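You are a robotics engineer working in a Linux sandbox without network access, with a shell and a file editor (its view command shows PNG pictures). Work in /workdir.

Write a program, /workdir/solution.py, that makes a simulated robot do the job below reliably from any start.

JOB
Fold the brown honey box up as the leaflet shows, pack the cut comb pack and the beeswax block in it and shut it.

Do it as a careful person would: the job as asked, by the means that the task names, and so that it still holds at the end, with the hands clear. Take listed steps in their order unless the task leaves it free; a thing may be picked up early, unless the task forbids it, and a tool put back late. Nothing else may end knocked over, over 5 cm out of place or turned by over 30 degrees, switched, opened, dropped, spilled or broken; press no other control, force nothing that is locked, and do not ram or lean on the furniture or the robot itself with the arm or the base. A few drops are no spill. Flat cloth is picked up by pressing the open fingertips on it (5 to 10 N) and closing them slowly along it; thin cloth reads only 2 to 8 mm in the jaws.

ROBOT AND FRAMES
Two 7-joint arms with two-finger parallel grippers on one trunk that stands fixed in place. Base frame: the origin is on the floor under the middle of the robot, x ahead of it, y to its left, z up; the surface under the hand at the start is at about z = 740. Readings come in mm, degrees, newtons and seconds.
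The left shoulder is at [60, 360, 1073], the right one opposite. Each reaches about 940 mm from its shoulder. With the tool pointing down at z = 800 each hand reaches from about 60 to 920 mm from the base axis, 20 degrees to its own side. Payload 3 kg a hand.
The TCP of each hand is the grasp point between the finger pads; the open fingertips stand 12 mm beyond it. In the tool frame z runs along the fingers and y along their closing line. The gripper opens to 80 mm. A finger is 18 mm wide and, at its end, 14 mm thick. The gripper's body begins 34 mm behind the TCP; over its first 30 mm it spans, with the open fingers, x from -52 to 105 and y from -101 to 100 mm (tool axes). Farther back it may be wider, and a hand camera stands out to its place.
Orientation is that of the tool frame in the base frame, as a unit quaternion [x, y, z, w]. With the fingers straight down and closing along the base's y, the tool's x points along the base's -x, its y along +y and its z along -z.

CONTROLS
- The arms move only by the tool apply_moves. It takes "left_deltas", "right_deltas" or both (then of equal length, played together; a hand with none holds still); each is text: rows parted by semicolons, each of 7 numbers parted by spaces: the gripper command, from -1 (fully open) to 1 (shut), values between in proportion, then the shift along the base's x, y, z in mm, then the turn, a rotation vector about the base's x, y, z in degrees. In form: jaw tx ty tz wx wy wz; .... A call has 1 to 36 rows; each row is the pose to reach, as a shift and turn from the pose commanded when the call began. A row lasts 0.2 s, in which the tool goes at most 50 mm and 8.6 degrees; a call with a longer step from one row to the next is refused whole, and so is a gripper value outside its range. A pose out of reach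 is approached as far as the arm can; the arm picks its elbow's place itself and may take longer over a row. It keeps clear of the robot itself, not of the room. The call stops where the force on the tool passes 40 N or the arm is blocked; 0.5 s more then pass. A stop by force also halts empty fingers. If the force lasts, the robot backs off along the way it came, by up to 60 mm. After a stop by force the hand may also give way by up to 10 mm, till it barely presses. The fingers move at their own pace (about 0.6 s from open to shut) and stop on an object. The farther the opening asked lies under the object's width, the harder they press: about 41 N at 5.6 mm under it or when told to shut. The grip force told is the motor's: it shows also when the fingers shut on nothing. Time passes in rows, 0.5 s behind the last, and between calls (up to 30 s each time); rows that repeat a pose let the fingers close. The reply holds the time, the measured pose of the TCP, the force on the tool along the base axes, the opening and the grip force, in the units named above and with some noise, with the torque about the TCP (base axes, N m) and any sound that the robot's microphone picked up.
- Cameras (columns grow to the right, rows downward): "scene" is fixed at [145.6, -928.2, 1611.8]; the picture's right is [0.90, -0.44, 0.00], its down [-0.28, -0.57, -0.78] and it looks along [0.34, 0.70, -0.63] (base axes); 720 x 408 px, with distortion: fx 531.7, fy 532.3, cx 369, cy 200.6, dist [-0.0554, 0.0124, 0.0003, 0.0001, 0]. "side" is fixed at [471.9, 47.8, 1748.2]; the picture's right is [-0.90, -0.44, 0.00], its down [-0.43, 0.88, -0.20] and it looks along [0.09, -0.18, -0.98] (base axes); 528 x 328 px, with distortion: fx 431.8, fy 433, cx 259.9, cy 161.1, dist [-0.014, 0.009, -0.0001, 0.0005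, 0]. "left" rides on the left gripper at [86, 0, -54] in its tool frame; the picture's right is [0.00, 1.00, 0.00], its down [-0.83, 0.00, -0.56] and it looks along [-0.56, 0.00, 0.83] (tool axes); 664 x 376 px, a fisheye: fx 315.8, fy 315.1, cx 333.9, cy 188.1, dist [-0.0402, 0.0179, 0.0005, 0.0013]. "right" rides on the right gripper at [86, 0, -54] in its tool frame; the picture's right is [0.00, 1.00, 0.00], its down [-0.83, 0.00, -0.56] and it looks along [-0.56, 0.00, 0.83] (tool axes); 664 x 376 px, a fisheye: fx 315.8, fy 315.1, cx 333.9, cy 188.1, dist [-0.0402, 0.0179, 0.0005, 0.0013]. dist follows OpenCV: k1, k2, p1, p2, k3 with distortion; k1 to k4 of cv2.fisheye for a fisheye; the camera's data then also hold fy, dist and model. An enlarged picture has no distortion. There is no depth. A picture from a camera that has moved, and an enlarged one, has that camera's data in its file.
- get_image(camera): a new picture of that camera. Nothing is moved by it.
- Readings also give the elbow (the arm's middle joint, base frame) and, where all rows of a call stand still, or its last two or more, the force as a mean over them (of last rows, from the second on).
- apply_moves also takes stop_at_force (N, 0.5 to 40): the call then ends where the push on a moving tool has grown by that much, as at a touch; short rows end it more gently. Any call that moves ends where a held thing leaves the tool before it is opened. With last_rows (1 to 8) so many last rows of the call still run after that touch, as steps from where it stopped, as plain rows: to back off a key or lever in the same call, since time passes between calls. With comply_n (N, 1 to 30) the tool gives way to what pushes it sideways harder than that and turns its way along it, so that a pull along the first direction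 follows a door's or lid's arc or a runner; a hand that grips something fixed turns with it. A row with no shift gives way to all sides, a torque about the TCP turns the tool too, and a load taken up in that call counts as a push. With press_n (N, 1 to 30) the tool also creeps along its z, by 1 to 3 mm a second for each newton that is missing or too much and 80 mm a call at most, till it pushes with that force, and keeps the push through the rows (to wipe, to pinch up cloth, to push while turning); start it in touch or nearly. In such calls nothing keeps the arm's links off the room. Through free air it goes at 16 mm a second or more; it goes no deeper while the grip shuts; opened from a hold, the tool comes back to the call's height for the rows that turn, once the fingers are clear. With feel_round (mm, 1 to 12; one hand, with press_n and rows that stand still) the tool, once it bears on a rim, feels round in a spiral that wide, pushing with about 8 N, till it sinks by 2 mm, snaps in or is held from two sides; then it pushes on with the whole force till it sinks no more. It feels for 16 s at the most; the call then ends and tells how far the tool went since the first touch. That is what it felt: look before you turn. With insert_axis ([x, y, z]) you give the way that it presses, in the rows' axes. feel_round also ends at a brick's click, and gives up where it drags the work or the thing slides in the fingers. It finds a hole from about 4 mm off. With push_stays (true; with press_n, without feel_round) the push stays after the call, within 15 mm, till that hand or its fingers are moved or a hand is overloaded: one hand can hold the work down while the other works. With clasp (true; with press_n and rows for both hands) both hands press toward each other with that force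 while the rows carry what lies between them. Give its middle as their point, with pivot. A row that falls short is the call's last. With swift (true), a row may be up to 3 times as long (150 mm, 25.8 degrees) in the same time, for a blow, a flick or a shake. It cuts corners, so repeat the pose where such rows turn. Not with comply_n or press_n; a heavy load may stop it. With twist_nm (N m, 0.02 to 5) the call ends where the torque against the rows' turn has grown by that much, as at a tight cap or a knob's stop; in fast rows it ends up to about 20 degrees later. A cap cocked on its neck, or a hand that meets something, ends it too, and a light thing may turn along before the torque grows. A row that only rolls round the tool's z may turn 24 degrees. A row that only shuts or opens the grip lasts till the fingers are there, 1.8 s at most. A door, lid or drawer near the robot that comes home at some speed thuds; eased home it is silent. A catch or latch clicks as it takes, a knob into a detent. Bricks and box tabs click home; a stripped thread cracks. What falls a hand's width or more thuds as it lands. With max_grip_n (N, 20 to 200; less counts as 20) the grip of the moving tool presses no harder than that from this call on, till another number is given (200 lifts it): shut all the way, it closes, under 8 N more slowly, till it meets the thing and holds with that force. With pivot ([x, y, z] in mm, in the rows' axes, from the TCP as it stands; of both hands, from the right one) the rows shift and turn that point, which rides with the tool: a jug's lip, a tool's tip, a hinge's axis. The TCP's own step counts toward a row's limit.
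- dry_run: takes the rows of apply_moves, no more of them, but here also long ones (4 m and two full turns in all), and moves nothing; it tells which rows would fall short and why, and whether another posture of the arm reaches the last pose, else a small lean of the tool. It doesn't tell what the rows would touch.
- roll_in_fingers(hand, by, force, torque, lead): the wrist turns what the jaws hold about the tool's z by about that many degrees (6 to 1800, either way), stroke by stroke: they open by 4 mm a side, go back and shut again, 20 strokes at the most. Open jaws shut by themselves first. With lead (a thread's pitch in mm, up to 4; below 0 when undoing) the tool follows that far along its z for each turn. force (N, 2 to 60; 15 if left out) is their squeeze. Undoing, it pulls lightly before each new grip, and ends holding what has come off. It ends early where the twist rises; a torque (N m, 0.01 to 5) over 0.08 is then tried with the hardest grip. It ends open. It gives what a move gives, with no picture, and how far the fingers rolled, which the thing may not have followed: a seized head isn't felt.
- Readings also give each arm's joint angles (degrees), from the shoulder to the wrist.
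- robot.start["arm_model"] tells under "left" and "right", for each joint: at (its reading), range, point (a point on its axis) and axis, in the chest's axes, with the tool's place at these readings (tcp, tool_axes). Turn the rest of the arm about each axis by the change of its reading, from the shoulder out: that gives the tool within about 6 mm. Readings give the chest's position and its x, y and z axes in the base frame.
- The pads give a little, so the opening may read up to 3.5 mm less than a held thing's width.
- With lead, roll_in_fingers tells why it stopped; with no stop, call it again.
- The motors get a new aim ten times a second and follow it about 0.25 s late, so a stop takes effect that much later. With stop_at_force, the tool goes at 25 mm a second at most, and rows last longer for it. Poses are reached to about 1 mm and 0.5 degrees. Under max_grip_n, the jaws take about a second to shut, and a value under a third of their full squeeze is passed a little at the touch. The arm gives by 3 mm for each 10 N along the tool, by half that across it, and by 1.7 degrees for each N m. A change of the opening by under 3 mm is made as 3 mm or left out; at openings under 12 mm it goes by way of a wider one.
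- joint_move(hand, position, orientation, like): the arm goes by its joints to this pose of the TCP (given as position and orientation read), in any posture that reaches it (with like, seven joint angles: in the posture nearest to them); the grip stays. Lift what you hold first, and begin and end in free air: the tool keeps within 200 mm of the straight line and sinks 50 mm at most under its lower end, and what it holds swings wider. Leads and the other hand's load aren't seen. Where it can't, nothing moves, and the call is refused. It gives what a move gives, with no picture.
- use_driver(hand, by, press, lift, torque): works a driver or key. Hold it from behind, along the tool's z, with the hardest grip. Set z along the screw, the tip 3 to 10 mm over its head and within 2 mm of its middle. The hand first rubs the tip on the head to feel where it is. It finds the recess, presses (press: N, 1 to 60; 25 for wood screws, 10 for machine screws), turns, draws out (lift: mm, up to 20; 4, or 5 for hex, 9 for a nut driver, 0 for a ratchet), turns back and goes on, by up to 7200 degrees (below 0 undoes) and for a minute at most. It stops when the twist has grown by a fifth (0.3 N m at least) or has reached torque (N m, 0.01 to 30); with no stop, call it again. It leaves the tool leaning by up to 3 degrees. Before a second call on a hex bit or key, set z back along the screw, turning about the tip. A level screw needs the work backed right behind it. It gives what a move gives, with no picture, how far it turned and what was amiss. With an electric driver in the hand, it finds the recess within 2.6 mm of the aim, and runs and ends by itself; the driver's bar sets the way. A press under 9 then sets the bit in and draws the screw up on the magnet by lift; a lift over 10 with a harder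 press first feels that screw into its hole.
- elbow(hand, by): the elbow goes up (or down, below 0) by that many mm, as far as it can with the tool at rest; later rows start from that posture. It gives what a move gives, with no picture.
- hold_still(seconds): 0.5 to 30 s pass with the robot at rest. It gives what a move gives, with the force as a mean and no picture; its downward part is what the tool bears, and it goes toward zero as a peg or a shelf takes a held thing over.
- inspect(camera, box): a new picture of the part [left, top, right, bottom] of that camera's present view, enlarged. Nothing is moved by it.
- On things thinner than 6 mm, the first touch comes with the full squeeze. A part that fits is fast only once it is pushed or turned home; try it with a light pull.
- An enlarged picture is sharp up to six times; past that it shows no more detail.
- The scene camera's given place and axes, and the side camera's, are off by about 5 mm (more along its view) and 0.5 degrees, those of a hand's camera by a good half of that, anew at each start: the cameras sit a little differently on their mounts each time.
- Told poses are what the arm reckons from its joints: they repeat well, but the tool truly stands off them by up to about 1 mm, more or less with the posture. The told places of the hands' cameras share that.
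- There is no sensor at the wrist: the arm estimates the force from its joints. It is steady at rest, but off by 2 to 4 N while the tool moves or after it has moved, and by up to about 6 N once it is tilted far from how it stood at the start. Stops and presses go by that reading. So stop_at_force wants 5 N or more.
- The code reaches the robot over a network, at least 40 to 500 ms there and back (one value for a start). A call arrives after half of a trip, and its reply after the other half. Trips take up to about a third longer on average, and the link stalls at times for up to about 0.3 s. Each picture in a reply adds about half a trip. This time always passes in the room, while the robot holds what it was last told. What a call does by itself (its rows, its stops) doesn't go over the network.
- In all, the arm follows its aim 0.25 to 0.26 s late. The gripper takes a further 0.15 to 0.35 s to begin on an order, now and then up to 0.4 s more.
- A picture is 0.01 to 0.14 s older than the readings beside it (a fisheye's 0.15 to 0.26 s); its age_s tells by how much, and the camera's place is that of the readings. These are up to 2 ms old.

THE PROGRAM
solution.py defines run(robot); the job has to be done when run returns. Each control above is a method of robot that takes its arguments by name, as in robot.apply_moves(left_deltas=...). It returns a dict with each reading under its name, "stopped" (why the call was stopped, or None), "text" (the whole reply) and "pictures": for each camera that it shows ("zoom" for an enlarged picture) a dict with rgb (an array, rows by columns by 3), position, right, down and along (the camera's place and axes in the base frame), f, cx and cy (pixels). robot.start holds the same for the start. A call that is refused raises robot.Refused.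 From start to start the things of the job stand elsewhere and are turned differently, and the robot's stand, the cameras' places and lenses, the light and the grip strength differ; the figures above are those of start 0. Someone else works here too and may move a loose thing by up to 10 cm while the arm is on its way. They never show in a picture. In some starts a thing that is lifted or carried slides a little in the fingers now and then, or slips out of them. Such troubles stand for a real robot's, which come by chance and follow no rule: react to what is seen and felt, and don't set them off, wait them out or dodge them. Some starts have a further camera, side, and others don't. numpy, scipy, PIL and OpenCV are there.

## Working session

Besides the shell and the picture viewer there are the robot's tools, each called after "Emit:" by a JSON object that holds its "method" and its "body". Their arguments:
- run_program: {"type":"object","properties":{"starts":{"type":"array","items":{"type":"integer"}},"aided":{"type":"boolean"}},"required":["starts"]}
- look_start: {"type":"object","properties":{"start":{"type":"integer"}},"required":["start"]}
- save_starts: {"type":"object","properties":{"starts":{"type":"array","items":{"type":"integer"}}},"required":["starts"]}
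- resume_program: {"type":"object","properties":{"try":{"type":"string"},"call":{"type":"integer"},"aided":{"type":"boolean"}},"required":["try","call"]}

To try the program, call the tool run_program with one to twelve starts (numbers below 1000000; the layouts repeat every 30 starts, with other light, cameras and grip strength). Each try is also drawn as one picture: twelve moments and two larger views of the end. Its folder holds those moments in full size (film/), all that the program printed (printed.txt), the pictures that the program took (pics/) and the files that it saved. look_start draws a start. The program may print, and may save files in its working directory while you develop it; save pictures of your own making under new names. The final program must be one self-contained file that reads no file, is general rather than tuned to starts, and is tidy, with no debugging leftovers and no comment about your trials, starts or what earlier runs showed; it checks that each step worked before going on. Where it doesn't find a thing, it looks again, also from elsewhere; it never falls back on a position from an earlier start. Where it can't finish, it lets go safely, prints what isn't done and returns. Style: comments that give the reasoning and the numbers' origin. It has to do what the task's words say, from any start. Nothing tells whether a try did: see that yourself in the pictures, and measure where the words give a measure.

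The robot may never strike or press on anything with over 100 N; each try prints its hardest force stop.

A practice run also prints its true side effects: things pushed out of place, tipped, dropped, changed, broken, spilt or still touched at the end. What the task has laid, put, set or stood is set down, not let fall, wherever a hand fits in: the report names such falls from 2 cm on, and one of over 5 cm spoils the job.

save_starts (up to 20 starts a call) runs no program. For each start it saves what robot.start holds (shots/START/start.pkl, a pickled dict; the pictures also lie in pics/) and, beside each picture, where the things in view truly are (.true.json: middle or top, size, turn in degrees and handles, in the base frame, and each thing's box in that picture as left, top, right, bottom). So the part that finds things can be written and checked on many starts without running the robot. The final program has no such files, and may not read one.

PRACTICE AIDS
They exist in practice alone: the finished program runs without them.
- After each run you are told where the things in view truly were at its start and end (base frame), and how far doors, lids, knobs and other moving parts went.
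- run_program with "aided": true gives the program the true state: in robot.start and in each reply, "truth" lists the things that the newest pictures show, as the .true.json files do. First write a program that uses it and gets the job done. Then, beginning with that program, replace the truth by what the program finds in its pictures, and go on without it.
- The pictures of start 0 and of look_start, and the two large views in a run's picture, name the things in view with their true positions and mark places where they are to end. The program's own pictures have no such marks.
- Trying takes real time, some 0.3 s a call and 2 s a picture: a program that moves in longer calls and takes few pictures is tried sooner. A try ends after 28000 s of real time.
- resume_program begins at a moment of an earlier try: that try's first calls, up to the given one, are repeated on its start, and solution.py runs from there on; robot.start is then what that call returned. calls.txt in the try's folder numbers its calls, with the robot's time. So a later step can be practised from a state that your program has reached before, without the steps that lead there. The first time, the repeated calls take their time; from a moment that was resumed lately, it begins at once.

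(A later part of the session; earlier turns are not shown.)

```bash
cd /workdir && ls && wc -l src/*.py solution.py && cat src/[a-e]_*.py | diff - solution.py && echo same && ls -t runs | head -20
```

```text
__pycache__
dev
exp
lib.py
mk
mk.sh
mkd
pics
runs
shots
solution.py
src
src_048
src_053
src_057
src_061
src_065
src_068
src_071
src_072
src_074
src_075
st1.py
st2.py
st3.py
start0
tools
view
   192 src/a_core.py
   294 src/b_vision.py
   275 src/c_job.py
   406 src/d_fold.py
   347 src/e_shut.py
  1514 solution.py
  3028 total
same
075_start98
075_start101
075_start94
075_start95
075_start104
075_start97
075_start96
075_start103
075_start105
075_start102
075_start99
075_start100
074_start93
074_start84
074_start82
074_start89
074_start86
074_start87
074_start92
074_start88
```

```bash
cd /workdir && cat src/a_core.py
```

```text
"""Folds the honey box from its flat blank, packs the comb pack and the wax block in it and shuts it.

Lengths are in mm, angles in degrees, forces in N. Most places are given in the box's own frame: the
origin lies on the table under the middle of the bottom, Y runs towards the lid, X along the back wall.
A waypoint is (TCP position, tool rotation, finger gap), with a gap of None to leave the fingers alone.
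"""
import itertools
import re

import cv2
import numpy as np
from scipy.optimize import brentq
from scipy.spatial.transform import Rotation

HANDS = ("left", "right")
OUTWARD = {"left": 1, "right": -1}
UP = np.array([0.0, 0.0, 1.0])
TABLE = 740.0       # height of the table top
TIP = 12.3          # the fingertips stand this far beyond the TCP
FINGER = 14.0       # thickness of a fingertip along the closing line
CORNER = 9.0        # half the width of a fingertip
GIVE = 0.3          # the arm yields this many mm per N along the tool, so depth sets a pressing force


class Trouble(Exception):
    """A step cannot go on as planned."""


def cs(angle):
    return np.array([np.cos(np.radians(angle)), np.sin(np.radians(angle))])


def wrap(angle, period=360):
    return (angle + period / 2) % period - period / 2


def turn(axis, angle):
    """Rotation matrix about a unit axis."""
    return cv2.Rodrigues(np.asarray(axis, float) * np.radians(angle))[0]


def steps(first, last, step):
    """Values from just after first up to last, at most one step apart."""
    return np.linspace(first, last, int(abs(last - first) / step) + 2)[1:]


def shifted(waypoint, by, gap=None):
    return waypoint[0] + by, waypoint[1], gap


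class Frame:
    """A place on the table and a turn about the vertical."""

    def __init__(self, x, y, yaw):
        self.origin = np.array([x, y, TABLE], float)
        self.yaw = yaw
        self.axes = turn(UP, yaw)

    def vector(self, x, y, z=0.0):
        return self.axes @ [x, y, z]

    def point(self, x, y, z=0.0):
        return self.origin + self.vector(x, y, z)

    def local(self, point):
        return (point - self.origin) @ self.axes

    def tool(self, azimuth, lean=0.0):
        """Fingers down, the hand camera towards azimuth, the wrist leaning towards the camera's side."""
        return self.axes @ turn(UP, azimuth) @ turn([0, 1, 0], lean) @ np.diag([1.0, -1.0, -1.0])

    def tip(self, x, y, z, azimuth, lean=0.0, gap=None, corner=0):
        """Waypoint with the fingertips' middle at x, y, z; corner +1 or -1 puts their camera-side or far edge there."""
        rotation = self.tool(azimuth, lean)
        return self.point(x, y, z) - rotation @ [corner * CORNER, 0, TIP], rotation, gap


WORLD = Frame(0, 0, 0)


def bearing(hand, place):
    """The direction from the hand's shoulder to a place, seen from above."""
    return np.degrees(np.arctan2(place[1] - 360 * OUTWARD[hand], place[0] - 60))


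def easy_azimuth(hand, place):
    """The camera azimuth in the middle of the wrist's range (about 160 degrees either way) at that place."""
    return bearing(hand, place) + 135 * OUTWARD[hand]


def swing_between(hand, start, goal):
    """Splits the turn between two waypoints into a yaw that avoids the wrist's stop and a remaining rotation vector."""
    first, last = (easy_azimuth(hand, position) + wrap(np.degrees(np.arctan2(rotation[1, 0], rotation[0, 0]))
                                                       - easy_azimuth(hand, position))
                   for position, rotation, _ in (start, goal))
    return last - first, Rotation.from_matrix(turn(UP, first - last) @ goal[1] @ start[1].T).as_rotvec()


class Arms:
    """Moves the hands along waypoints and keeps the newest readings."""

    def __init__(self, robot):
        self.robot = robot
        self.readings = dict(robot.start)
        self.clicks = 0     # how many have been heard so far
        self.aim = {hand: (*self.pose(hand), self.gap(hand)) for hand in HANDS}

    def pose(self, hand):
        return (np.array(self.readings[hand + "_position"], float),
                Rotation.from_quat(self.readings[hand + "_orientation"]).as_matrix())

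    def gap(self, hand):
        return self.readings[hand + "_finger_gap"]

    def grip(self, hand):
        return self.readings[hand + "_finger_force"]

    def push(self, hand):
        """How hard the hand bears down."""
        return self.readings[hand + "_force"][2]

    def call(self, control, **arguments):
        try:
            reply = getattr(self.robot, control)(**arguments)
        except self.robot.Refused as refusal:
            raise Trouble(f"{control} was refused: {refusal}") from refusal
        self.readings.update(reply)
        self.clicks += sum(line.count("click") for line in reply["text"].splitlines() if line.startswith("heard"))
        return reply

    def wait(self, seconds):
        self.call("hold_still", seconds=seconds)

    def move(self, hand, *path, **options):
        self.move_both({hand: path}, **options)

    def move_both(self, paths, mm=40, deg=8, laden=False, **options):
        """Plays equally long paths together, at most mm and deg per row (0.2 s)."""
        rows = {hand: [self.aim[hand]] for hand in paths}
        per_call = 36
        for goals in zip(*paths.values()):
            legs = [(rows[hand], rows[hand][-1], goal, *swing_between(hand, rows[hand][-1], goal))
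                    for hand, goal in zip(paths, goals)]
            angle = max(np.hypot(yaw, np.degrees(np.linalg.norm(tilt))) for *_, yaw, tilt in legs)
            length = max(np.linalg.norm(goal[0] - start[0]) for _, start, goal, *_ in legs)
            count = int(np.ceil(max(1.0, angle / deg, length / mm) - 1e-6))
            if angle > 120:     # keeps each call's rotation vectors under half a turn
                per_call = 20
            for made, start, goal, yaw, tilt in legs:
                made += [(start[0] + t * (goal[0] - start[0]), turn(UP, t * yaw) @ cv2.Rodrigues(t * tilt)[0] @ start[1],
                          start[2] if goal[2] is None else goal[2]) for t in np.arange(1, count + 1) / count]
        total = len(next(iter(rows.values())))
        for first in range(1, total, per_call):
            self.send({hand: made[first:first + per_call] for hand, made in rows.items()}, laden, options)

    def send(self, rows, laden, options):
        deltas = {}
        for hand, made in rows.items():
            position, rotation, _ = self.aim[hand]
            deltas[hand + "_deltas"] = "; ".join(
                " ".join(f"{value:.3f}" for value in (
                    np.clip(1 - gap / 40, -1, 1), *(p - position),
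                    *Rotation.from_matrix(r @ rotation.T).as_rotvec(degrees=True)))
                for p, r, gap in made)
        reply = self.call("apply_moves", **deltas, **options)
        self.aim.update({hand: made[-1] for hand, made in rows.items()})
        intended = dict(self.aim)
        short = [line for line in reply["text"].splitlines() if "out of reach" in line]
        for hand in HANDS:      # after a stop or a row that fell short, the robot counts from where the hand really is
            if reply["stopped"] or any(line.startswith(hand) for line in short):
                self.read_aim(hand)
        slip = re.search(r"row (\d+).*left the tool", reply["stopped"] or "")
        if slip and not laden:      # card that yields between the fingers is reported like a dropped load
            for hand in set(HANDS) - set(rows):     # the stop also takes the pressure off the other hand
                self.move(hand, intended[hand], mm=1.3)
            self.move_both({hand: made[int(slip[1]) - 1:] for hand, made in rows.items()}, **options)
        elif reply["stopped"] or short:
            raise Trouble(reply["stopped"] or short[0])

    def read_aim(self, hand):
        """Infers what the robot aims at from where the hand is and how far its load has made it yield."""
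        position, rotation = self.pose(hand)
        force, axis = np.array(self.readings[hand + "_force"]), rotation[:, 2]
        if np.linalg.norm(force) > 8:       # less may be the estimate's own error
            position = position - GIVE / 2 * (force + (force @ axis) * axis)
        self.aim[hand] = position, rotation, self.aim[hand][2]

    def settle(self, hand):
        """For a hand at rest in free air: drops any difference between our aim and the robot's."""
        (position, rotation), aim = self.pose(hand), self.aim[hand]
        if np.linalg.norm(position - aim[0]) > 1.8 or Rotation.from_matrix(rotation @ aim[1].T).magnitude() > np.radians(0.8):
            self.aim[hand] = position, rotation, aim[2]
```

```bash
cd /workdir && cat src/b_vision.py
```

```text
# ---------------------------------------------------------------------------------------------- the blank

CARD = 3.0                                  # thickness of the card; the creases turn about its middle plane
HALF_X, HALF_Y, WALL = 76.5, 61.5, 43.1     # the bottom's creases and the height of the walls
EAR_Y, ROLL_Y, LID_Y, FLAP_Y, WING_X = 58.3, -108.0, 104.6, 217.5, 72.0     # the other creases, blank lying flat
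LID, FLAP = FLAP_Y - LID_Y, 34.0            # lengths of the lid and of its flap
MIDDLE = 48.0       # Y of the flat blank's middle
SWEEP = 215.0       # the flat blank's corners lie within this radius of its middle
SIDE_NAMES = {1: "right", -1: "left"}


def both_halves(*corners):
    return [(sign * x, y) for x, y in corners for sign in (1, -1)]


def panels():
    """name: (parent, a point of the crease, direction away from the crease, corners), traced from the flat blank."""
    found = {
        "bottom": (None, (0, 0), (0, 1), both_halves((HALF_X, -HALF_Y), (HALF_X, HALF_Y))),
        "front wall": ("bottom", (0, -HALF_Y), (0, -1), both_halves((78, -HALF_Y), (78, -104.6))),
        "wall top": ("front wall", (0, -104.6), (0, -1), both_halves((74, -104.6), (73.7, -111.3))),
        "inner wall": ("wall top", (0, -111.3), (0, -1), both_halves((73.7, -111.3), (70.8, -153))),
        "back wall": ("bottom", (0, HALF_Y), (0, 1), both_halves((76.3, HALF_Y), (76.3, LID_Y))),
        "lid": ("back wall", (0, LID_Y), (0, 1), both_halves((72.5, LID_Y), (72.5, FLAP_Y))),
        "flap": ("lid", (0, FLAP_Y), (0, 1), both_halves((67, FLAP_Y), (55.5, 251.5)))}
    for sign, side in SIDE_NAMES.items():
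        for name, (parent, (x, y), (u, v), corners) in {
            "side": ("bottom", (HALF_X, 0), (1, 0), [(HALF_X, -59), (119.7, -59), (119.7, 59), (HALF_X, 59)]),
            "front ear": (side + " side", (0, -EAR_Y), (0, -1),
                          [(79.7, -EAR_Y), (117.7, -EAR_Y), (117.7, -94.7), (107.5, -114.7), (79.7, -114.7)]),
            "back ear": (side + " side", (0, EAR_Y), (0, 1),
                         [(79.7, EAR_Y), (117.7, EAR_Y), (117.7, 88), (107.5, 108), (79.7, 108)]),
            "wing": ("lid", (WING_X, 0), (1, 0), [(WING_X, 109.5), (79, 111), (86, 115.5), (93, 123.5), (100.5, 135),
                                                  (107, 148), (107, 197), (WING_X, 210.5)]),
        }.items():
            found[f"{side} {name}"] = parent, (sign * x, y), (sign * u, v), [(sign * a, b) for a, b in corners]
    return found


def slab(corners, height):
    return np.array([(x, y, z) for z in (0.0, height) for x, y in corners])


PANELS = panels()
SLABS = {name: slab(panel[3], CARD) for name, panel in PANELS.items()}
CREASES = [name for name in PANELS if name != "bottom"]
PLACE = ["x", "y", "yaw"]
GOODS = {"comb pack": (82.0, 56.0, 20.0), "wax block": (80.0, 48.0, 17.0)}     # length, width, height


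def frame_of(state):
    return Frame(state["x"], state["y"], state["yaw"])


def box_pieces(state):
    """Corners of every panel in the base frame. A state holds the box's place and the angle of each crease."""
    frame = frame_of(state)
    placed = {"bottom": (frame.axes, frame.origin)}
    for name in CREASES:
        parent, (x, y), (u, v), _ = PANELS[name]
        axes, origin = placed[parent]
        pivot, folded = np.array([x, y, CARD / 2]), turn([v, -u, 0], state[name])
        placed[name] = axes @ folded, origin + axes @ (pivot - folded @ pivot)
    return [SLABS[name] @ axes.T + origin for name, (axes, origin) in placed.items()]


def block_pieces(name, floor):
    """The same for one of the goods, lying on a floor that high above the table."""
    length, width, height = GOODS[name]
    corners = slab(both_halves((length / 2, -width / 2), (length / 2, width / 2)), height) + floor * UP
    return lambda state: [corners @ frame_of(state).axes.T + frame_of(state).origin]


# ---------------------------------------------------------------------------------------------- vision

class View:
    """A hand camera's picture. Shapes are compared with it by the shadow they would cast on the table from the lens."""

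    def __init__(self, picture, mount):
        self.picture = picture
        self.set_mount(mount)
        rgb = cv2.GaussianBlur(picture["rgb"].astype(np.float32), (0, 0), 0.8) + 1
        # The green table serves as colour reference, which takes out the camera's cast and exposure.
        lit = rgb[rgb[..., 1] > 50]
        redness = lit[:, 0] / lit[:, 1]
        rgb /= np.median(lit[redness < np.percentile(redness, 10) + 0.06], axis=0)
        red, blue = np.log(rgb[..., 0] / rgb[..., 1]), np.log(rgb[..., 2] / rgb[..., 1])
        # Log colour ratios (red, blue) against the table: card (0.26, -0.11), wax and comb (0.3 to 0.4, -0.5),
        # card in shade (0.2, 0) and 0.7 times as bright, the comb's label (0.16, -0.04) and 1.7 times as bright,
        # the grey robot (0.12, 0.08).
        shaded = (red > 0.155) & (np.abs(blue - 0.01) < 0.05) & (rgb[..., 1] < 0.85)
        self.table = ((red < 0.08) & (np.abs(blue) < 0.12) & (rgb[..., 1] > 0.3)).astype(np.float32)
        self.card = ((red > 0.19) & (red < 0.42) & (blue > -0.28) & (blue < -0.03) | shaded).astype(np.float32)
        self.yellow = ((red > 0.18) & (blue < -0.28)).astype(np.float32)
        self.label = ((red > 0.1) & (red < 0.21) & (np.abs(blue + 0.06) < 0.09) & (rgb[..., 1] > 1.2)).astype(np.float32)
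        self.warmth = rgb[..., 0] - rgb[..., 1]     # zero on the table, in shadow too, so edges are not biased

    def set_mount(self, mount):
        """Corrects the told camera pose by a shift (mm) and a turn (degrees) in the camera's own axes."""
        told = np.column_stack([self.picture[axis] for axis in ("right", "down", "along")])
        self.position = self.picture["position"] + told @ mount[:3]
        self.axes = told @ cv2.Rodrigues(np.radians(mount[3:]))[0]

    def cast(self, points):
        rays = points - self.position
        return self.position[:2] + rays[..., :2] * (TABLE - self.position[2]) / np.minimum(rays[..., 2:], -1)

    def rays(self, xy, height=0.0):
        """Directions, in camera axes, to places at a height above the table."""
        return (np.concatenate([xy, np.full(xy.shape[:-1] + (1,), TABLE + height)], -1) - self.position) @ self.axes

    def sample(self, layer, xy, height=0.0):
        """Values of a picture layer at a 2-D array of places; zero outside the picture."""
        x, y, z = np.moveaxis(self.rays(xy, height), -1, 0)
        radius = np.hypot(x, y) + 1e-9
        angle = np.arctan2(radius, z)
        scale = angle * np.polyval([*self.picture["dist"][::-1], 1], angle ** 2) / radius
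        columns = self.picture["cx"] + self.picture["f"] * x * scale
        rows = self.picture["cy"] + self.picture["fy"] * y * scale
        return cv2.remap(layer, columns.astype(np.float32), rows.astype(np.float32), cv2.INTER_LINEAR)


class Grid:
    """A raster over a part of the table; its rows run along the base's y and its columns along x."""

    def __init__(self, low, high, cell):
        self.low, self.cell = np.asarray(low, float), cell
        self.xy = np.stack(np.meshgrid(*(np.arange(a, b, cell) for a, b in zip(low, high))), -1)

    def paint(self, shapes):
        mask = np.zeros(self.xy.shape[:2], np.uint8)
        for shape in shapes:
            corners = np.round((shape - self.low) / self.cell * 16).astype(np.int32)
            cv2.fillConvexPoly(mask, cv2.convexHull(corners), 1, shift=4)
        return mask


TABLE_GRID = Grid((150, -600), (950, 600), 4)


def best_match(layers, templates, period):
    """Slides and turns templates (convex shapes about the origin, one list per layer) over layers on TABLE_GRID.

    Returns the best place and the mean value of the layers under the templates there."""
    cell = TABLE_GRID.cell
    reach = cell * np.ceil(max(np.linalg.norm(shape, axis=1).max() for shapes in templates for shape in shapes) / cell)
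    window = Grid((-reach, -reach), (reach + 1, reach + 1), cell)
    best = {}, -np.inf
    for yaw in range(0, period, 5):
        masks = [window.paint([shape @ turn(UP, yaw)[:2, :2].T for shape in shapes]).astype(np.float32)
                 for shapes in templates]
        score = sum(cv2.filter2D(layer, -1, mask, borderType=cv2.BORDER_CONSTANT) for layer, mask in zip(layers, masks))
        score /= np.sum(masks)
        if score.max() > best[1]:
            x, y = TABLE_GRID.xy.reshape(-1, 2)[score.argmax()]
            best = {"x": x, "y": y, "yaw": wrap(yaw)}, score.max()
    return best


def climb(views, layers, grid, pieces, state, moves):
    """Makes the shape cover the most of the layers. Each move names values and the offsets to try on them."""
    maps = [view.sample(layer, grid.xy) for view, layer in zip(views, layers)]

    def cover(candidate):
        corners = pieces(candidate)
        return sum(values[grid.paint([view.cast(piece) for piece in corners]) > 0].sum()
                   for view, values in zip(views, maps))

    for move in moves:
        changes = sorted(itertools.product(*move.values()), key=np.linalg.norm)     # a tie goes to the least change
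        state = max(({**state, **{name: state[name] + by for name, by in zip(move, change)}} for change in changes), key=cover)
    return state


def find_blank(views):
    """Rough place of the flat blank anywhere on the table, or None."""
    evidence = np.clip(sum(view.sample(view.card - view.table, TABLE_GRID.xy) for view in views), -1, 1)
    place, score = best_match([evidence], [[corners[:, :2] for corners in SLABS.values()]], 360)
    return place if score > 0.6 else None


def find_block(name, views, floor=0.0):
    """Frame of one of the goods, its X along the long side, or None."""
    length, width, height = GOODS[name]

    def evidence(layer):
        return np.max([view.sample(getattr(view, layer), TABLE_GRID.xy, floor + height) for view in views], axis=0)

    def band(first, last):
        return np.array([(x, y) for x in (first, last) for y in (-width / 2 + 3, width / 2 - 3)])

    if name == "comb pack":     # orange ends, and a pale label across the middle 30 mm
        ends = np.maximum(evidence("yellow"), 0.6 * evidence("card"))       # glare on the film pales them to card colour
        place, score = best_match([ends, evidence("label") - ends], [[band(-38, -19), band(19, 38)], [band(-11, 11)]], 180)
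    else:
        place, score = best_match([evidence("yellow") - evidence("label")], [[band(3 - length / 2, length / 2 - 3)]], 180)
    if score < 0.7:
        return None
    grid = Grid((place["x"] - 90, place["y"] - 90), (place["x"] + 90, place["y"] + 90), 0.75)
    layers = [1.3 * np.maximum(view.yellow, view.label * (name == "comb pack")) - 0.3 - 0.7 * view.table for view in views]
    moves = [{key: step * np.arange(-3, 4)} for step in (2, 1, 0.4) for key in PLACE]
    return frame_of(climb(views, layers, grid, block_pieces(name, floor), place, moves))


def outline(view, pieces):
    """Points on the rim of the pieces' joint shadow, as weights of the pieces' corners, and the outward normals."""
    shadows = [view.cast(piece) for piece in pieces]
    firsts = np.cumsum([0] + [len(piece) for piece in pieces])
    weights, normals, hulls = [], [], []
    for shadow, first in zip(shadows, firsts):
        ring = cv2.convexHull(shadow.astype(np.float32), returnPoints=False)[:, 0]
        sides = shadow[np.roll(ring, -1)] - shadow[ring]
        lengths = np.linalg.norm(sides, axis=1)
        outward = sides[:, ::-1] * [1, -1] / lengths[:, None]
        hulls.append((outward, (outward * shadow[ring]).sum(1)))
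        for a, b, length, normal in zip(ring, np.roll(ring, -1), lengths, outward):
            for along in np.arange(2.5, length - 2, 4) / length:
                weight = np.zeros(firsts[-1])
                weight[[first + a, first + b]] = 1 - along, along
                weights.append(weight)
                normals.append(normal)
    weights, normals = np.array(weights), np.array(normals)
    points = view.cast(weights @ np.vstack(pieces))
    free = np.ones(len(points), bool)
    for margin in (0.2, 2.5, 5):    # also drops the rims of slits, which are too narrow to show the table
        for outward, limits in hulls:
            free &= ((points + margin * normals) @ outward.T > limits).any(1)
    return weights[free], normals[free]


def find_edges(view, pieces, reach):
    """Searches across the expected rim for steps from card to table.

    Returns the rim points that found one (weights, normals), the rays to the steps, and how many points were in plain view."""
    weights, normals = outline(view, pieces)
    points = view.cast(weights @ np.vstack(pieces))
    pixel = np.linalg.norm(view.rays(points), axis=1) / view.picture["f"]      # mm on the table
    count = int(reach / np.median(pixel)) + 4
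    offsets = np.arange(-count, count + 1) * pixel[:, None]
    lines = points[:, None] + offsets[..., None] * normals[:, None]
    across = normals[:, None, ::-1] * [1, -1]
    warmth = np.mean([view.sample(view.warmth, lines + side * across) for side in (-1.2, 0, 1.2)], axis=0)
    card, table = view.sample(view.card, lines) > 0.5, view.sample(view.table, lines) > 0.5
    drop = warmth[:, 2:-4] - warmth[:, 4:-2]
    is_step = (card[:, :-6] | card[:, 1:-5]) & table[:, 6:] & (drop > 0.05)
    is_step &= (drop >= np.roll(drop, 1, axis=1)) & (drop >= np.roll(drop, -1, axis=1))
    is_step[:, [0, -1]] = False
    found = np.flatnonzero(is_step.any(1))
    nearest = np.where(is_step, np.abs(offsets[:, 3:-3]), np.inf).argmin(1)[found]
    before, peak, after = (drop[found, nearest + i] for i in (-1, 0, 1))
    distance = offsets[found, nearest + 3] + pixel[found] * 0.5 * (after - before) / (2 * peak - before - after + 1e-6)
    plain = (card | table)[:, [count - 3, count + 3]].all(1).sum()
    return weights[found], normals[found], view.rays(points[found] + distance[:, None] * normals[found]), plain


def fit_box(views, state, spread, mount=None):
    """Fits the values named in spread (their prior standard deviations) to the box's rim in the views.

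    With a mount, the camera's six mount errors are fitted too. Returns the state, the mount and the share of
    the visible rim that agrees."""
    names = list(spread)
    prior = np.array([state[name] for name in names] + [0.0] * 6 * (mount is not None))
    sigma = np.array([*spread.values()] + [3, 3, 3, 0.3, 0.3, 0.3] * (mount is not None))     # as told of the mounts
    values = prior.copy()
    if mount is not None:
        values[-6:] = mount

    def pieces_for(candidate):
        if mount is not None:
            for view in views:
                view.set_mount(candidate[-6:])
        return box_pieces({**state, **dict(zip(names, candidate))})

    def misses(candidate):
        corners = np.vstack(pieces_for(candidate))
        return np.concatenate([
            ((view.cast(weights @ corners) - view.cast(view.position + rays @ view.axes.T)) * normals).sum(1)
            for view, (weights, normals, rays, _) in zip(views, edges)])

    for reach in (14, 10, 7, 5, 3, 2.5):
        pieces = pieces_for(values)
        edges = [find_edges(view, pieces, reach) for view in views]
        miss = misses(values)
        slopes = np.column_stack([(misses(values + 0.05 * unit) - miss) / 0.05 for unit in np.eye(len(values))])
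        change = np.zeros(len(values))
        for scale in reach / np.array([2, 3, 4, 4]):    # robust least squares: far-off edges lose their weight
            weighted = slopes.T / (1 + ((miss + slopes @ change) / scale) ** 2) ** 2
            change = -np.linalg.solve(weighted @ slopes + np.diag(sigma ** -2.0),
                                      weighted @ miss + (values - prior) / sigma ** 2)
        values = values + change
    agreeing = np.sum(np.abs(misses(values)) < 1.5) / max(sum(edge[3] for edge in edges), 40)
    return {**state, **dict(zip(names, values))}, values[-6:] if mount is not None else None, agreeing
```

```bash
cd /workdir && cat src/c_job.py
```

```text
# ---------------------------------------------------------------------------------------------- seeing and checking

REST = {hand: WORLD.tip(420, 450 * OUTWARD[hand], 230, 90 * OUTWARD[hand]) for hand in HANDS}     # out of the other's way
REST_JOINTS = [-6, -24, -9, 158, -5, 46, -100]      # either arm at rest with its elbow above the shoulder
LENS, GAZE = np.array([86.0, 0.0, -54.0]), np.array([-0.47, 0.0, 0.88])     # tool axes; GAZE passes clear of the fingers


def viewpoint(target, azimuth, distance, lean=0):
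    rotation = WORLD.tool(azimuth, lean)
    return target - rotation @ (LENS + distance * GAZE), rotation, 80


class Bench:
    """The arms, their cameras and what is known about the box."""

    def __init__(self, robot):
        self.arms = Arms(robot)
        self.move, self.move_both, self.wait = self.arms.move, self.arms.move_both, self.arms.wait
        self.mounts = {hand: np.zeros(6) for hand in HANDS}
        self.state = dict.fromkeys(PLACE + CREASES, 0.0)
        self.bites = dict.fromkeys(CREASES, 0)      # how often each panel's edge has been gripped
        self.holder = None              # the hand that pins the box
        self.packed = {}                # where in the box each of the goods lies
        self.near = self.far = None     # x of the table's near edge, and of the nearest thing standing behind
        self.work = None                # the frame in which the box is to lie while it is folded

    @property
    def box(self):
        return frame_of(self.state)

    def view(self, hand, *path):
        """Takes a picture at the end of a path; a repeated last row lets the camera come to rest."""
        if path:
            self.move(hand, *path, path[-1])
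            self.arms.settle(hand)
        return View(self.arms.call("get_image", camera=hand)["pictures"][hand], self.mounts[hand])

    def rest(self, *hands):
        """Takes hands from free air to their rest. Wide moves leave an elbow swung aside, where the other arm
        or a joint's end would later stop it, so the arm's posture is restored as well."""
        hands = [hand for hand in hands if np.linalg.norm(self.arms.aim[hand][0] - REST[hand][0]) > 5]
        if hands:
            self.move_both({hand: 2 * [REST[hand]] for hand in hands})
        if self.holder in hands:
            self.holder = None
        for hand in hands:
            self.arms.settle(hand)
            if np.abs(np.subtract(self.arms.readings[hand + "_joint angles"], REST_JOINTS)).max() > 20:
                position, rotation, _ = REST[hand]
                self.arms.call("joint_move", hand=hand, position=position.tolist(), like=REST_JOINTS,
                               orientation=Rotation.from_matrix(rotation).as_quat().tolist())
                self.arms.aim[hand] = position, rotation, self.arms.aim[hand][2]
                self.arms.settle(hand)

    def overview(self, x=500, y=300):
        """Both halves of the table from above."""
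        self.move_both({hand: 2 * [WORLD.tip(x, y * OUTWARD[hand], 300, 90 * OUTWARD[hand], -10, 80)] for hand in HANDS})
        return [self.view(hand) for hand in HANDS]

    def search(self, what, finder):
        """Looks over the whole table, from other places too, until finder(views) gives a result."""
        for x, y in ((500, 300), (420, 220), (600, 400)):
            views = self.overview(x, y)
            found = finder(views)
            if found is not None:
                return found, views
        raise Trouble(f"the {what} is not to be seen")

    def survey(self):
        """Finds the flat blank, calibrates both cameras on it and measures the free part of the table."""
        place, first_views = self.search("blank", find_blank)
        self.state.update(place)
        middle = self.box.point(0, MIDDLE)
        self.rest(*HANDS)
        seen = []
        for hand, first in zip(HANDS, first_views):
            # Seen from three sides, a mount error shifts the blank three ways, which tells the two apart.
            views = [self.view(hand, viewpoint(middle, (90 + swing) * OUTWARD[hand], distance))
                     for swing, distance in ((-60, 340), (0, 280), (70, 340))] + [first]
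            self.state, self.mounts[hand], agreeing = fit_box(
                views, self.state, {"x": 15, "y": 15, "yaw": 5}, self.mounts[hand])
            self.rest(hand)
            if agreeing < 0.7:
                raise Trouble("the pictures of the blank do not agree with each other")
            seen += views
        x, y = np.moveaxis(TABLE_GRID.xy, -1, 0)
        green = np.max([view.sample(view.table, TABLE_GRID.xy) for view in seen], axis=0) > 0.5
        solid = cv2.morphologyEx(green.astype(np.uint8), cv2.MORPH_OPEN, np.ones((11, 11)))     # drops the grass
        self.near = x[0, np.argmax(solid[np.abs(y[:, 0]) < 400].mean(0) > 0.4)]
        covered = ~green & (TABLE_GRID.paint([piece[:, :2] for piece in box_pieces(self.state)]) == 0)
        bulky = cv2.morphologyEx(covered.astype(np.uint8), cv2.MORPH_OPEN, np.ones((15, 15))) > 0      # drops the goods
        self.far = np.min(x[bulky & (x > self.near + 300) & (np.abs(y) < 220)], initial=900)
        # The hands need 165 mm of table before the box's middle and 205 mm of air behind it.
        self.work = Frame(min(max(470, self.near + 165), self.far - 205), -45, 0)

    def match(self, views, loose):
        """Updates the state from the views, trying every angle for the loose creases. False if they don't fit it."""
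        middle = self.box.point(0, MIDDLE)[:2]
        grid = Grid(middle - 360, middle + 360, 2)
        layers = [view.card - view.table for view in views]
        spread = {"x": 15, "y": 15, "yaw": 5,
                  **{name: 10 if name in loose else 4 if abs(self.state[name]) > 4 else 0.5 for name in CREASES}}
        slide = [{name: step * np.arange(-8, 9)} for step in (14, 4, 2) for name in PLACE if name != "yaw" or step < 9]
        best, most = None, 0.6
        for moves in ([], slide):   # the second round follows a box that has been moved
            state = climb(views, layers, grid, box_pieces, self.state, moves)
            for _ in range(2):      # the angles tell best once the place is right
                sweep = [{name: np.arange(-20 if "ear" in name else 0, 130, 4) - state[name]} for name in loose]
                if "lid" in loose:      # either of these creases can stand in for the other, so they are tried together
                    sweep = [{name: np.arange(0, 100, 6) - state[name] for name in ("back wall", "lid")}] + sweep
                state, _, agreeing = fit_box(views, climb(views, layers, grid, box_pieces, state, sweep), spread)
            if agreeing > most:
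                best, most = state, agreeing
            if most > 0.85:
                break
        self.state = best or self.state
        return best is not None

    def look(self, hand, viewpoints, *loose):
        """Measures the box from some viewpoints; failing that, from higher up."""
        if self.match([self.view(hand, waypoint) for waypoint in viewpoints], loose):
            return
        self.withdraw()
        self.search("box", lambda views: self.match(views, loose) or None)
        self.rest(*HANDS)

    def look_over(self, hand, y, *loose):
        """Measures the box from above. Two opposite views cancel what is left of the camera's mount error."""
        self.rest(*HANDS)
        self.look(hand, [viewpoint(self.box.point(0, y), self.box.yaw + azimuth * OUTWARD[hand], 300, -12)
                         for azimuth in (0, 180)], *loose)
        self.rest(hand)

    def withdraw(self):
        """Takes both hands to rest. The one that pins the box leaves last, so that the box cannot come along."""
        waiting = sorted(HANDS, key=lambda hand: hand == self.holder)
        for _ in range(6):
            hand = waiting.pop(0)
            try:
                self.draw_out(hand)
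            except Trouble:     # the other hand may be in the way
                waiting.append(hand)
            if not waiting:
                return
        raise Trouble("a hand is caught")

    def draw_out(self, hand):
        """Eases the fingers and backs the hand out along its own axis."""
        position, rotation = self.arms.pose(hand)
        gap = self.arms.gap(hand)
        if position[2] < TABLE + 170:
            here, axis = (position, rotation, None), rotation[:, 2]
            self.move(hand, shifted(here, -3 * axis), shifted(here, -4 * axis, min(80, gap + 25) if gap > 1 else 0),
                      *(shifted(here, -back * axis) for back in (5, 6, 15, 70)), mm=6, max_grip_n=200)
            self.move(hand, shifted(self.arms.aim[hand], 80 * UP))
        self.rest(hand)

    def repeat(self, goal, done, act, recheck, tries=3):
        """Acts until done() holds. An attempt that is cut short is followed by a retreat and by recheck()."""
        for _ in range(tries):
            if done():
                return
            try:
                act()
            except Trouble as trouble:
                print(f"{goal}: {trouble}")
                self.withdraw()
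                recheck()
        if not done():
            raise Trouble(f"no success with {goal}")

    def hold_down(self, hand, y):
        """The fingertips pin the card to the table with about 20 N. They land slowly, as the table is hard."""
        self.holder, azimuth = hand, 90 * OUTWARD[hand]
        self.move(hand, *(self.box.tip(0, y, z, azimuth, gap=80) for z in (70, 6)))
        self.move(hand, self.box.tip(0, y, CARD - 28 * GIVE, azimuth), mm=1.3)

    def lift_off(self, hand, height=70):
        """Takes the pressure off gently, then leaves."""
        self.move(hand, *(shifted(self.arms.aim[hand], z * UP) for z in (3, 6, 10, height)))
        self.rest(hand)


# ---------------------------------------------------------------------------------------------- moving the goods

PARK_Y = -400       # the goods wait here, beyond the right hand's lowest moves and short of the table's end
GRIP_Z = 9.0        # fingertip height when gripping the goods: clear of the blank, 8 to 11 mm of pad on their sides


class Porter(Bench):
    """Finds, grips, carries and sets down the comb pack and the wax block."""

    def locate(self, name):
        return self.search(name, lambda views: find_block(name, views))[0]

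    def grasp(self, hand, name, place):
        """Grips one of the goods last seen at place, following it if it is moved meanwhile."""
        width, height = GOODS[name][1:]
        for _ in range(5):
            easy = easy_azimuth(hand, place.origin)
            place = Frame(*place.origin[:2], easy + wrap(place.yaw - easy, 180))
            above = np.linalg.norm(self.arms.pose(hand)[0][:2] - place.origin[:2]) < 30
            path = [place.tip(0, 0, z, 0, gap=80) for z in ([height + 12] if above else [130, height + 12])]
            found = find_block(name, [self.view(hand, *path)]) or find_block(name, [self.view(hand, place.tip(0, 0, 200, 0))])
            if found is None:
                break
            place, last = Frame(*found.origin[:2], place.yaw + wrap(found.yaw - place.yaw, 180)), place
            if np.linalg.norm(place.origin - last.origin) > 12 or abs(place.yaw - last.yaw) > 10:
                continue
            self.move(hand, place.tip(0, 0, height + 8, 0))
            self.move(hand, place.tip(0, 0, GRIP_Z, 0), mm=2, stop_at_force=10)
            self.move(hand, place.tip(0, 0, GRIP_Z, 0, gap=0), max_grip_n=20)
            if abs(self.arms.gap(hand) - width) < 4:
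                return place
            self.move(hand, place.tip(0, 0, GRIP_Z, 0, gap=80), place.tip(0, 0, GRIP_Z, 0), place.tip(0, 0, 60, 0))
        raise Trouble(f"no grip on the {name}")

    def carry(self, hand, name, *path, mm=30):
        """Moves with one of the goods in the hand. If the move is cut short, it is lowered before the hand lets go."""
        def held():
            return self.arms.gap(hand) > GOODS[name][1] - 6

        try:
            self.move(hand, *path, mm=mm, laden=True)
        except Trouble:
            if held():
                above = self.arms.pose(hand)[0][2] - TIP - TABLE - GRIP_Z
                self.move(hand, shifted(self.arms.aim[hand], -above * UP), mm=2, stop_at_force=6)
            raise
        if not held():
            raise Trouble(f"the {name} has slipped out")

    def bring(self, hand, name, place, to, yaw=None):
        """Carries one of the goods to a spot on the table, low enough for a slip to do no harm."""
        self.rest(*set(HANDS) - {hand})
        place = self.grasp(hand, name, place)
        goal = Frame(*to, place.yaw if yaw is None else yaw)
        halfway = Frame(to[0], max(to[1], PARK_Y + 110), goal.yaw)    # enters the parking row square, past the neighbour
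        self.carry(hand, name, *(frame.tip(0, 0, GRIP_Z + 12, 0) for frame in (place, halfway, goal)),
                   goal.tip(0, 0, GRIP_Z + 5, 0))
        self.move(hand, goal.tip(0, 0, GRIP_Z, 0), mm=1.5)
        self.move(hand, goal.tip(0, 0, GRIP_Z, 0, gap=80), max_grip_n=200)
        return find_block(name, [self.view(hand, goal.tip(0, 0, 130, 0))])

    def handover_spot(self):
        """A free spot on the table that both hands reach well."""
        x, y = np.moveaxis(TABLE_GRID.xy, -1, 0)
        taken = TABLE_GRID.paint([piece[:, :2] for piece in box_pieces(self.state)])
        room = cv2.distanceTransform(1 - taken, cv2.DIST_L2, 5) * TABLE_GRID.cell
        room = np.min([room, x - self.near - 20, self.far - 70 - x, np.full(x.shape, 60)], axis=0)
        reach = np.hypot(x - 60, np.abs(y) + 360)
        return TABLE_GRID.xy.reshape(-1, 2)[np.argmax(room - np.abs(reach - 520) / 20)]

    def park(self, name, x):
        """Puts one of the goods on the right, from where the right hand can later pack it without passing the lid."""
        place = self.locate(name)
        within_reach = False

        def act():
            nonlocal place, within_reach
            if within_reach or place.origin[1] < 60:
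                place = self.bring("right", name, place, (x, PARK_Y), -90) or self.locate(name)
            else:
                place = self.bring("left", name, place, self.handover_spot()) or self.locate(name)
                within_reach = True

        def recheck():
            nonlocal place, within_reach
            place, within_reach = self.locate(name), False

        self.repeat(f"setting the {name} aside", lambda: np.linalg.norm(place.origin[:2] - [x, PARK_Y]) < 25,
                    act, recheck, tries=6)
        return place
```

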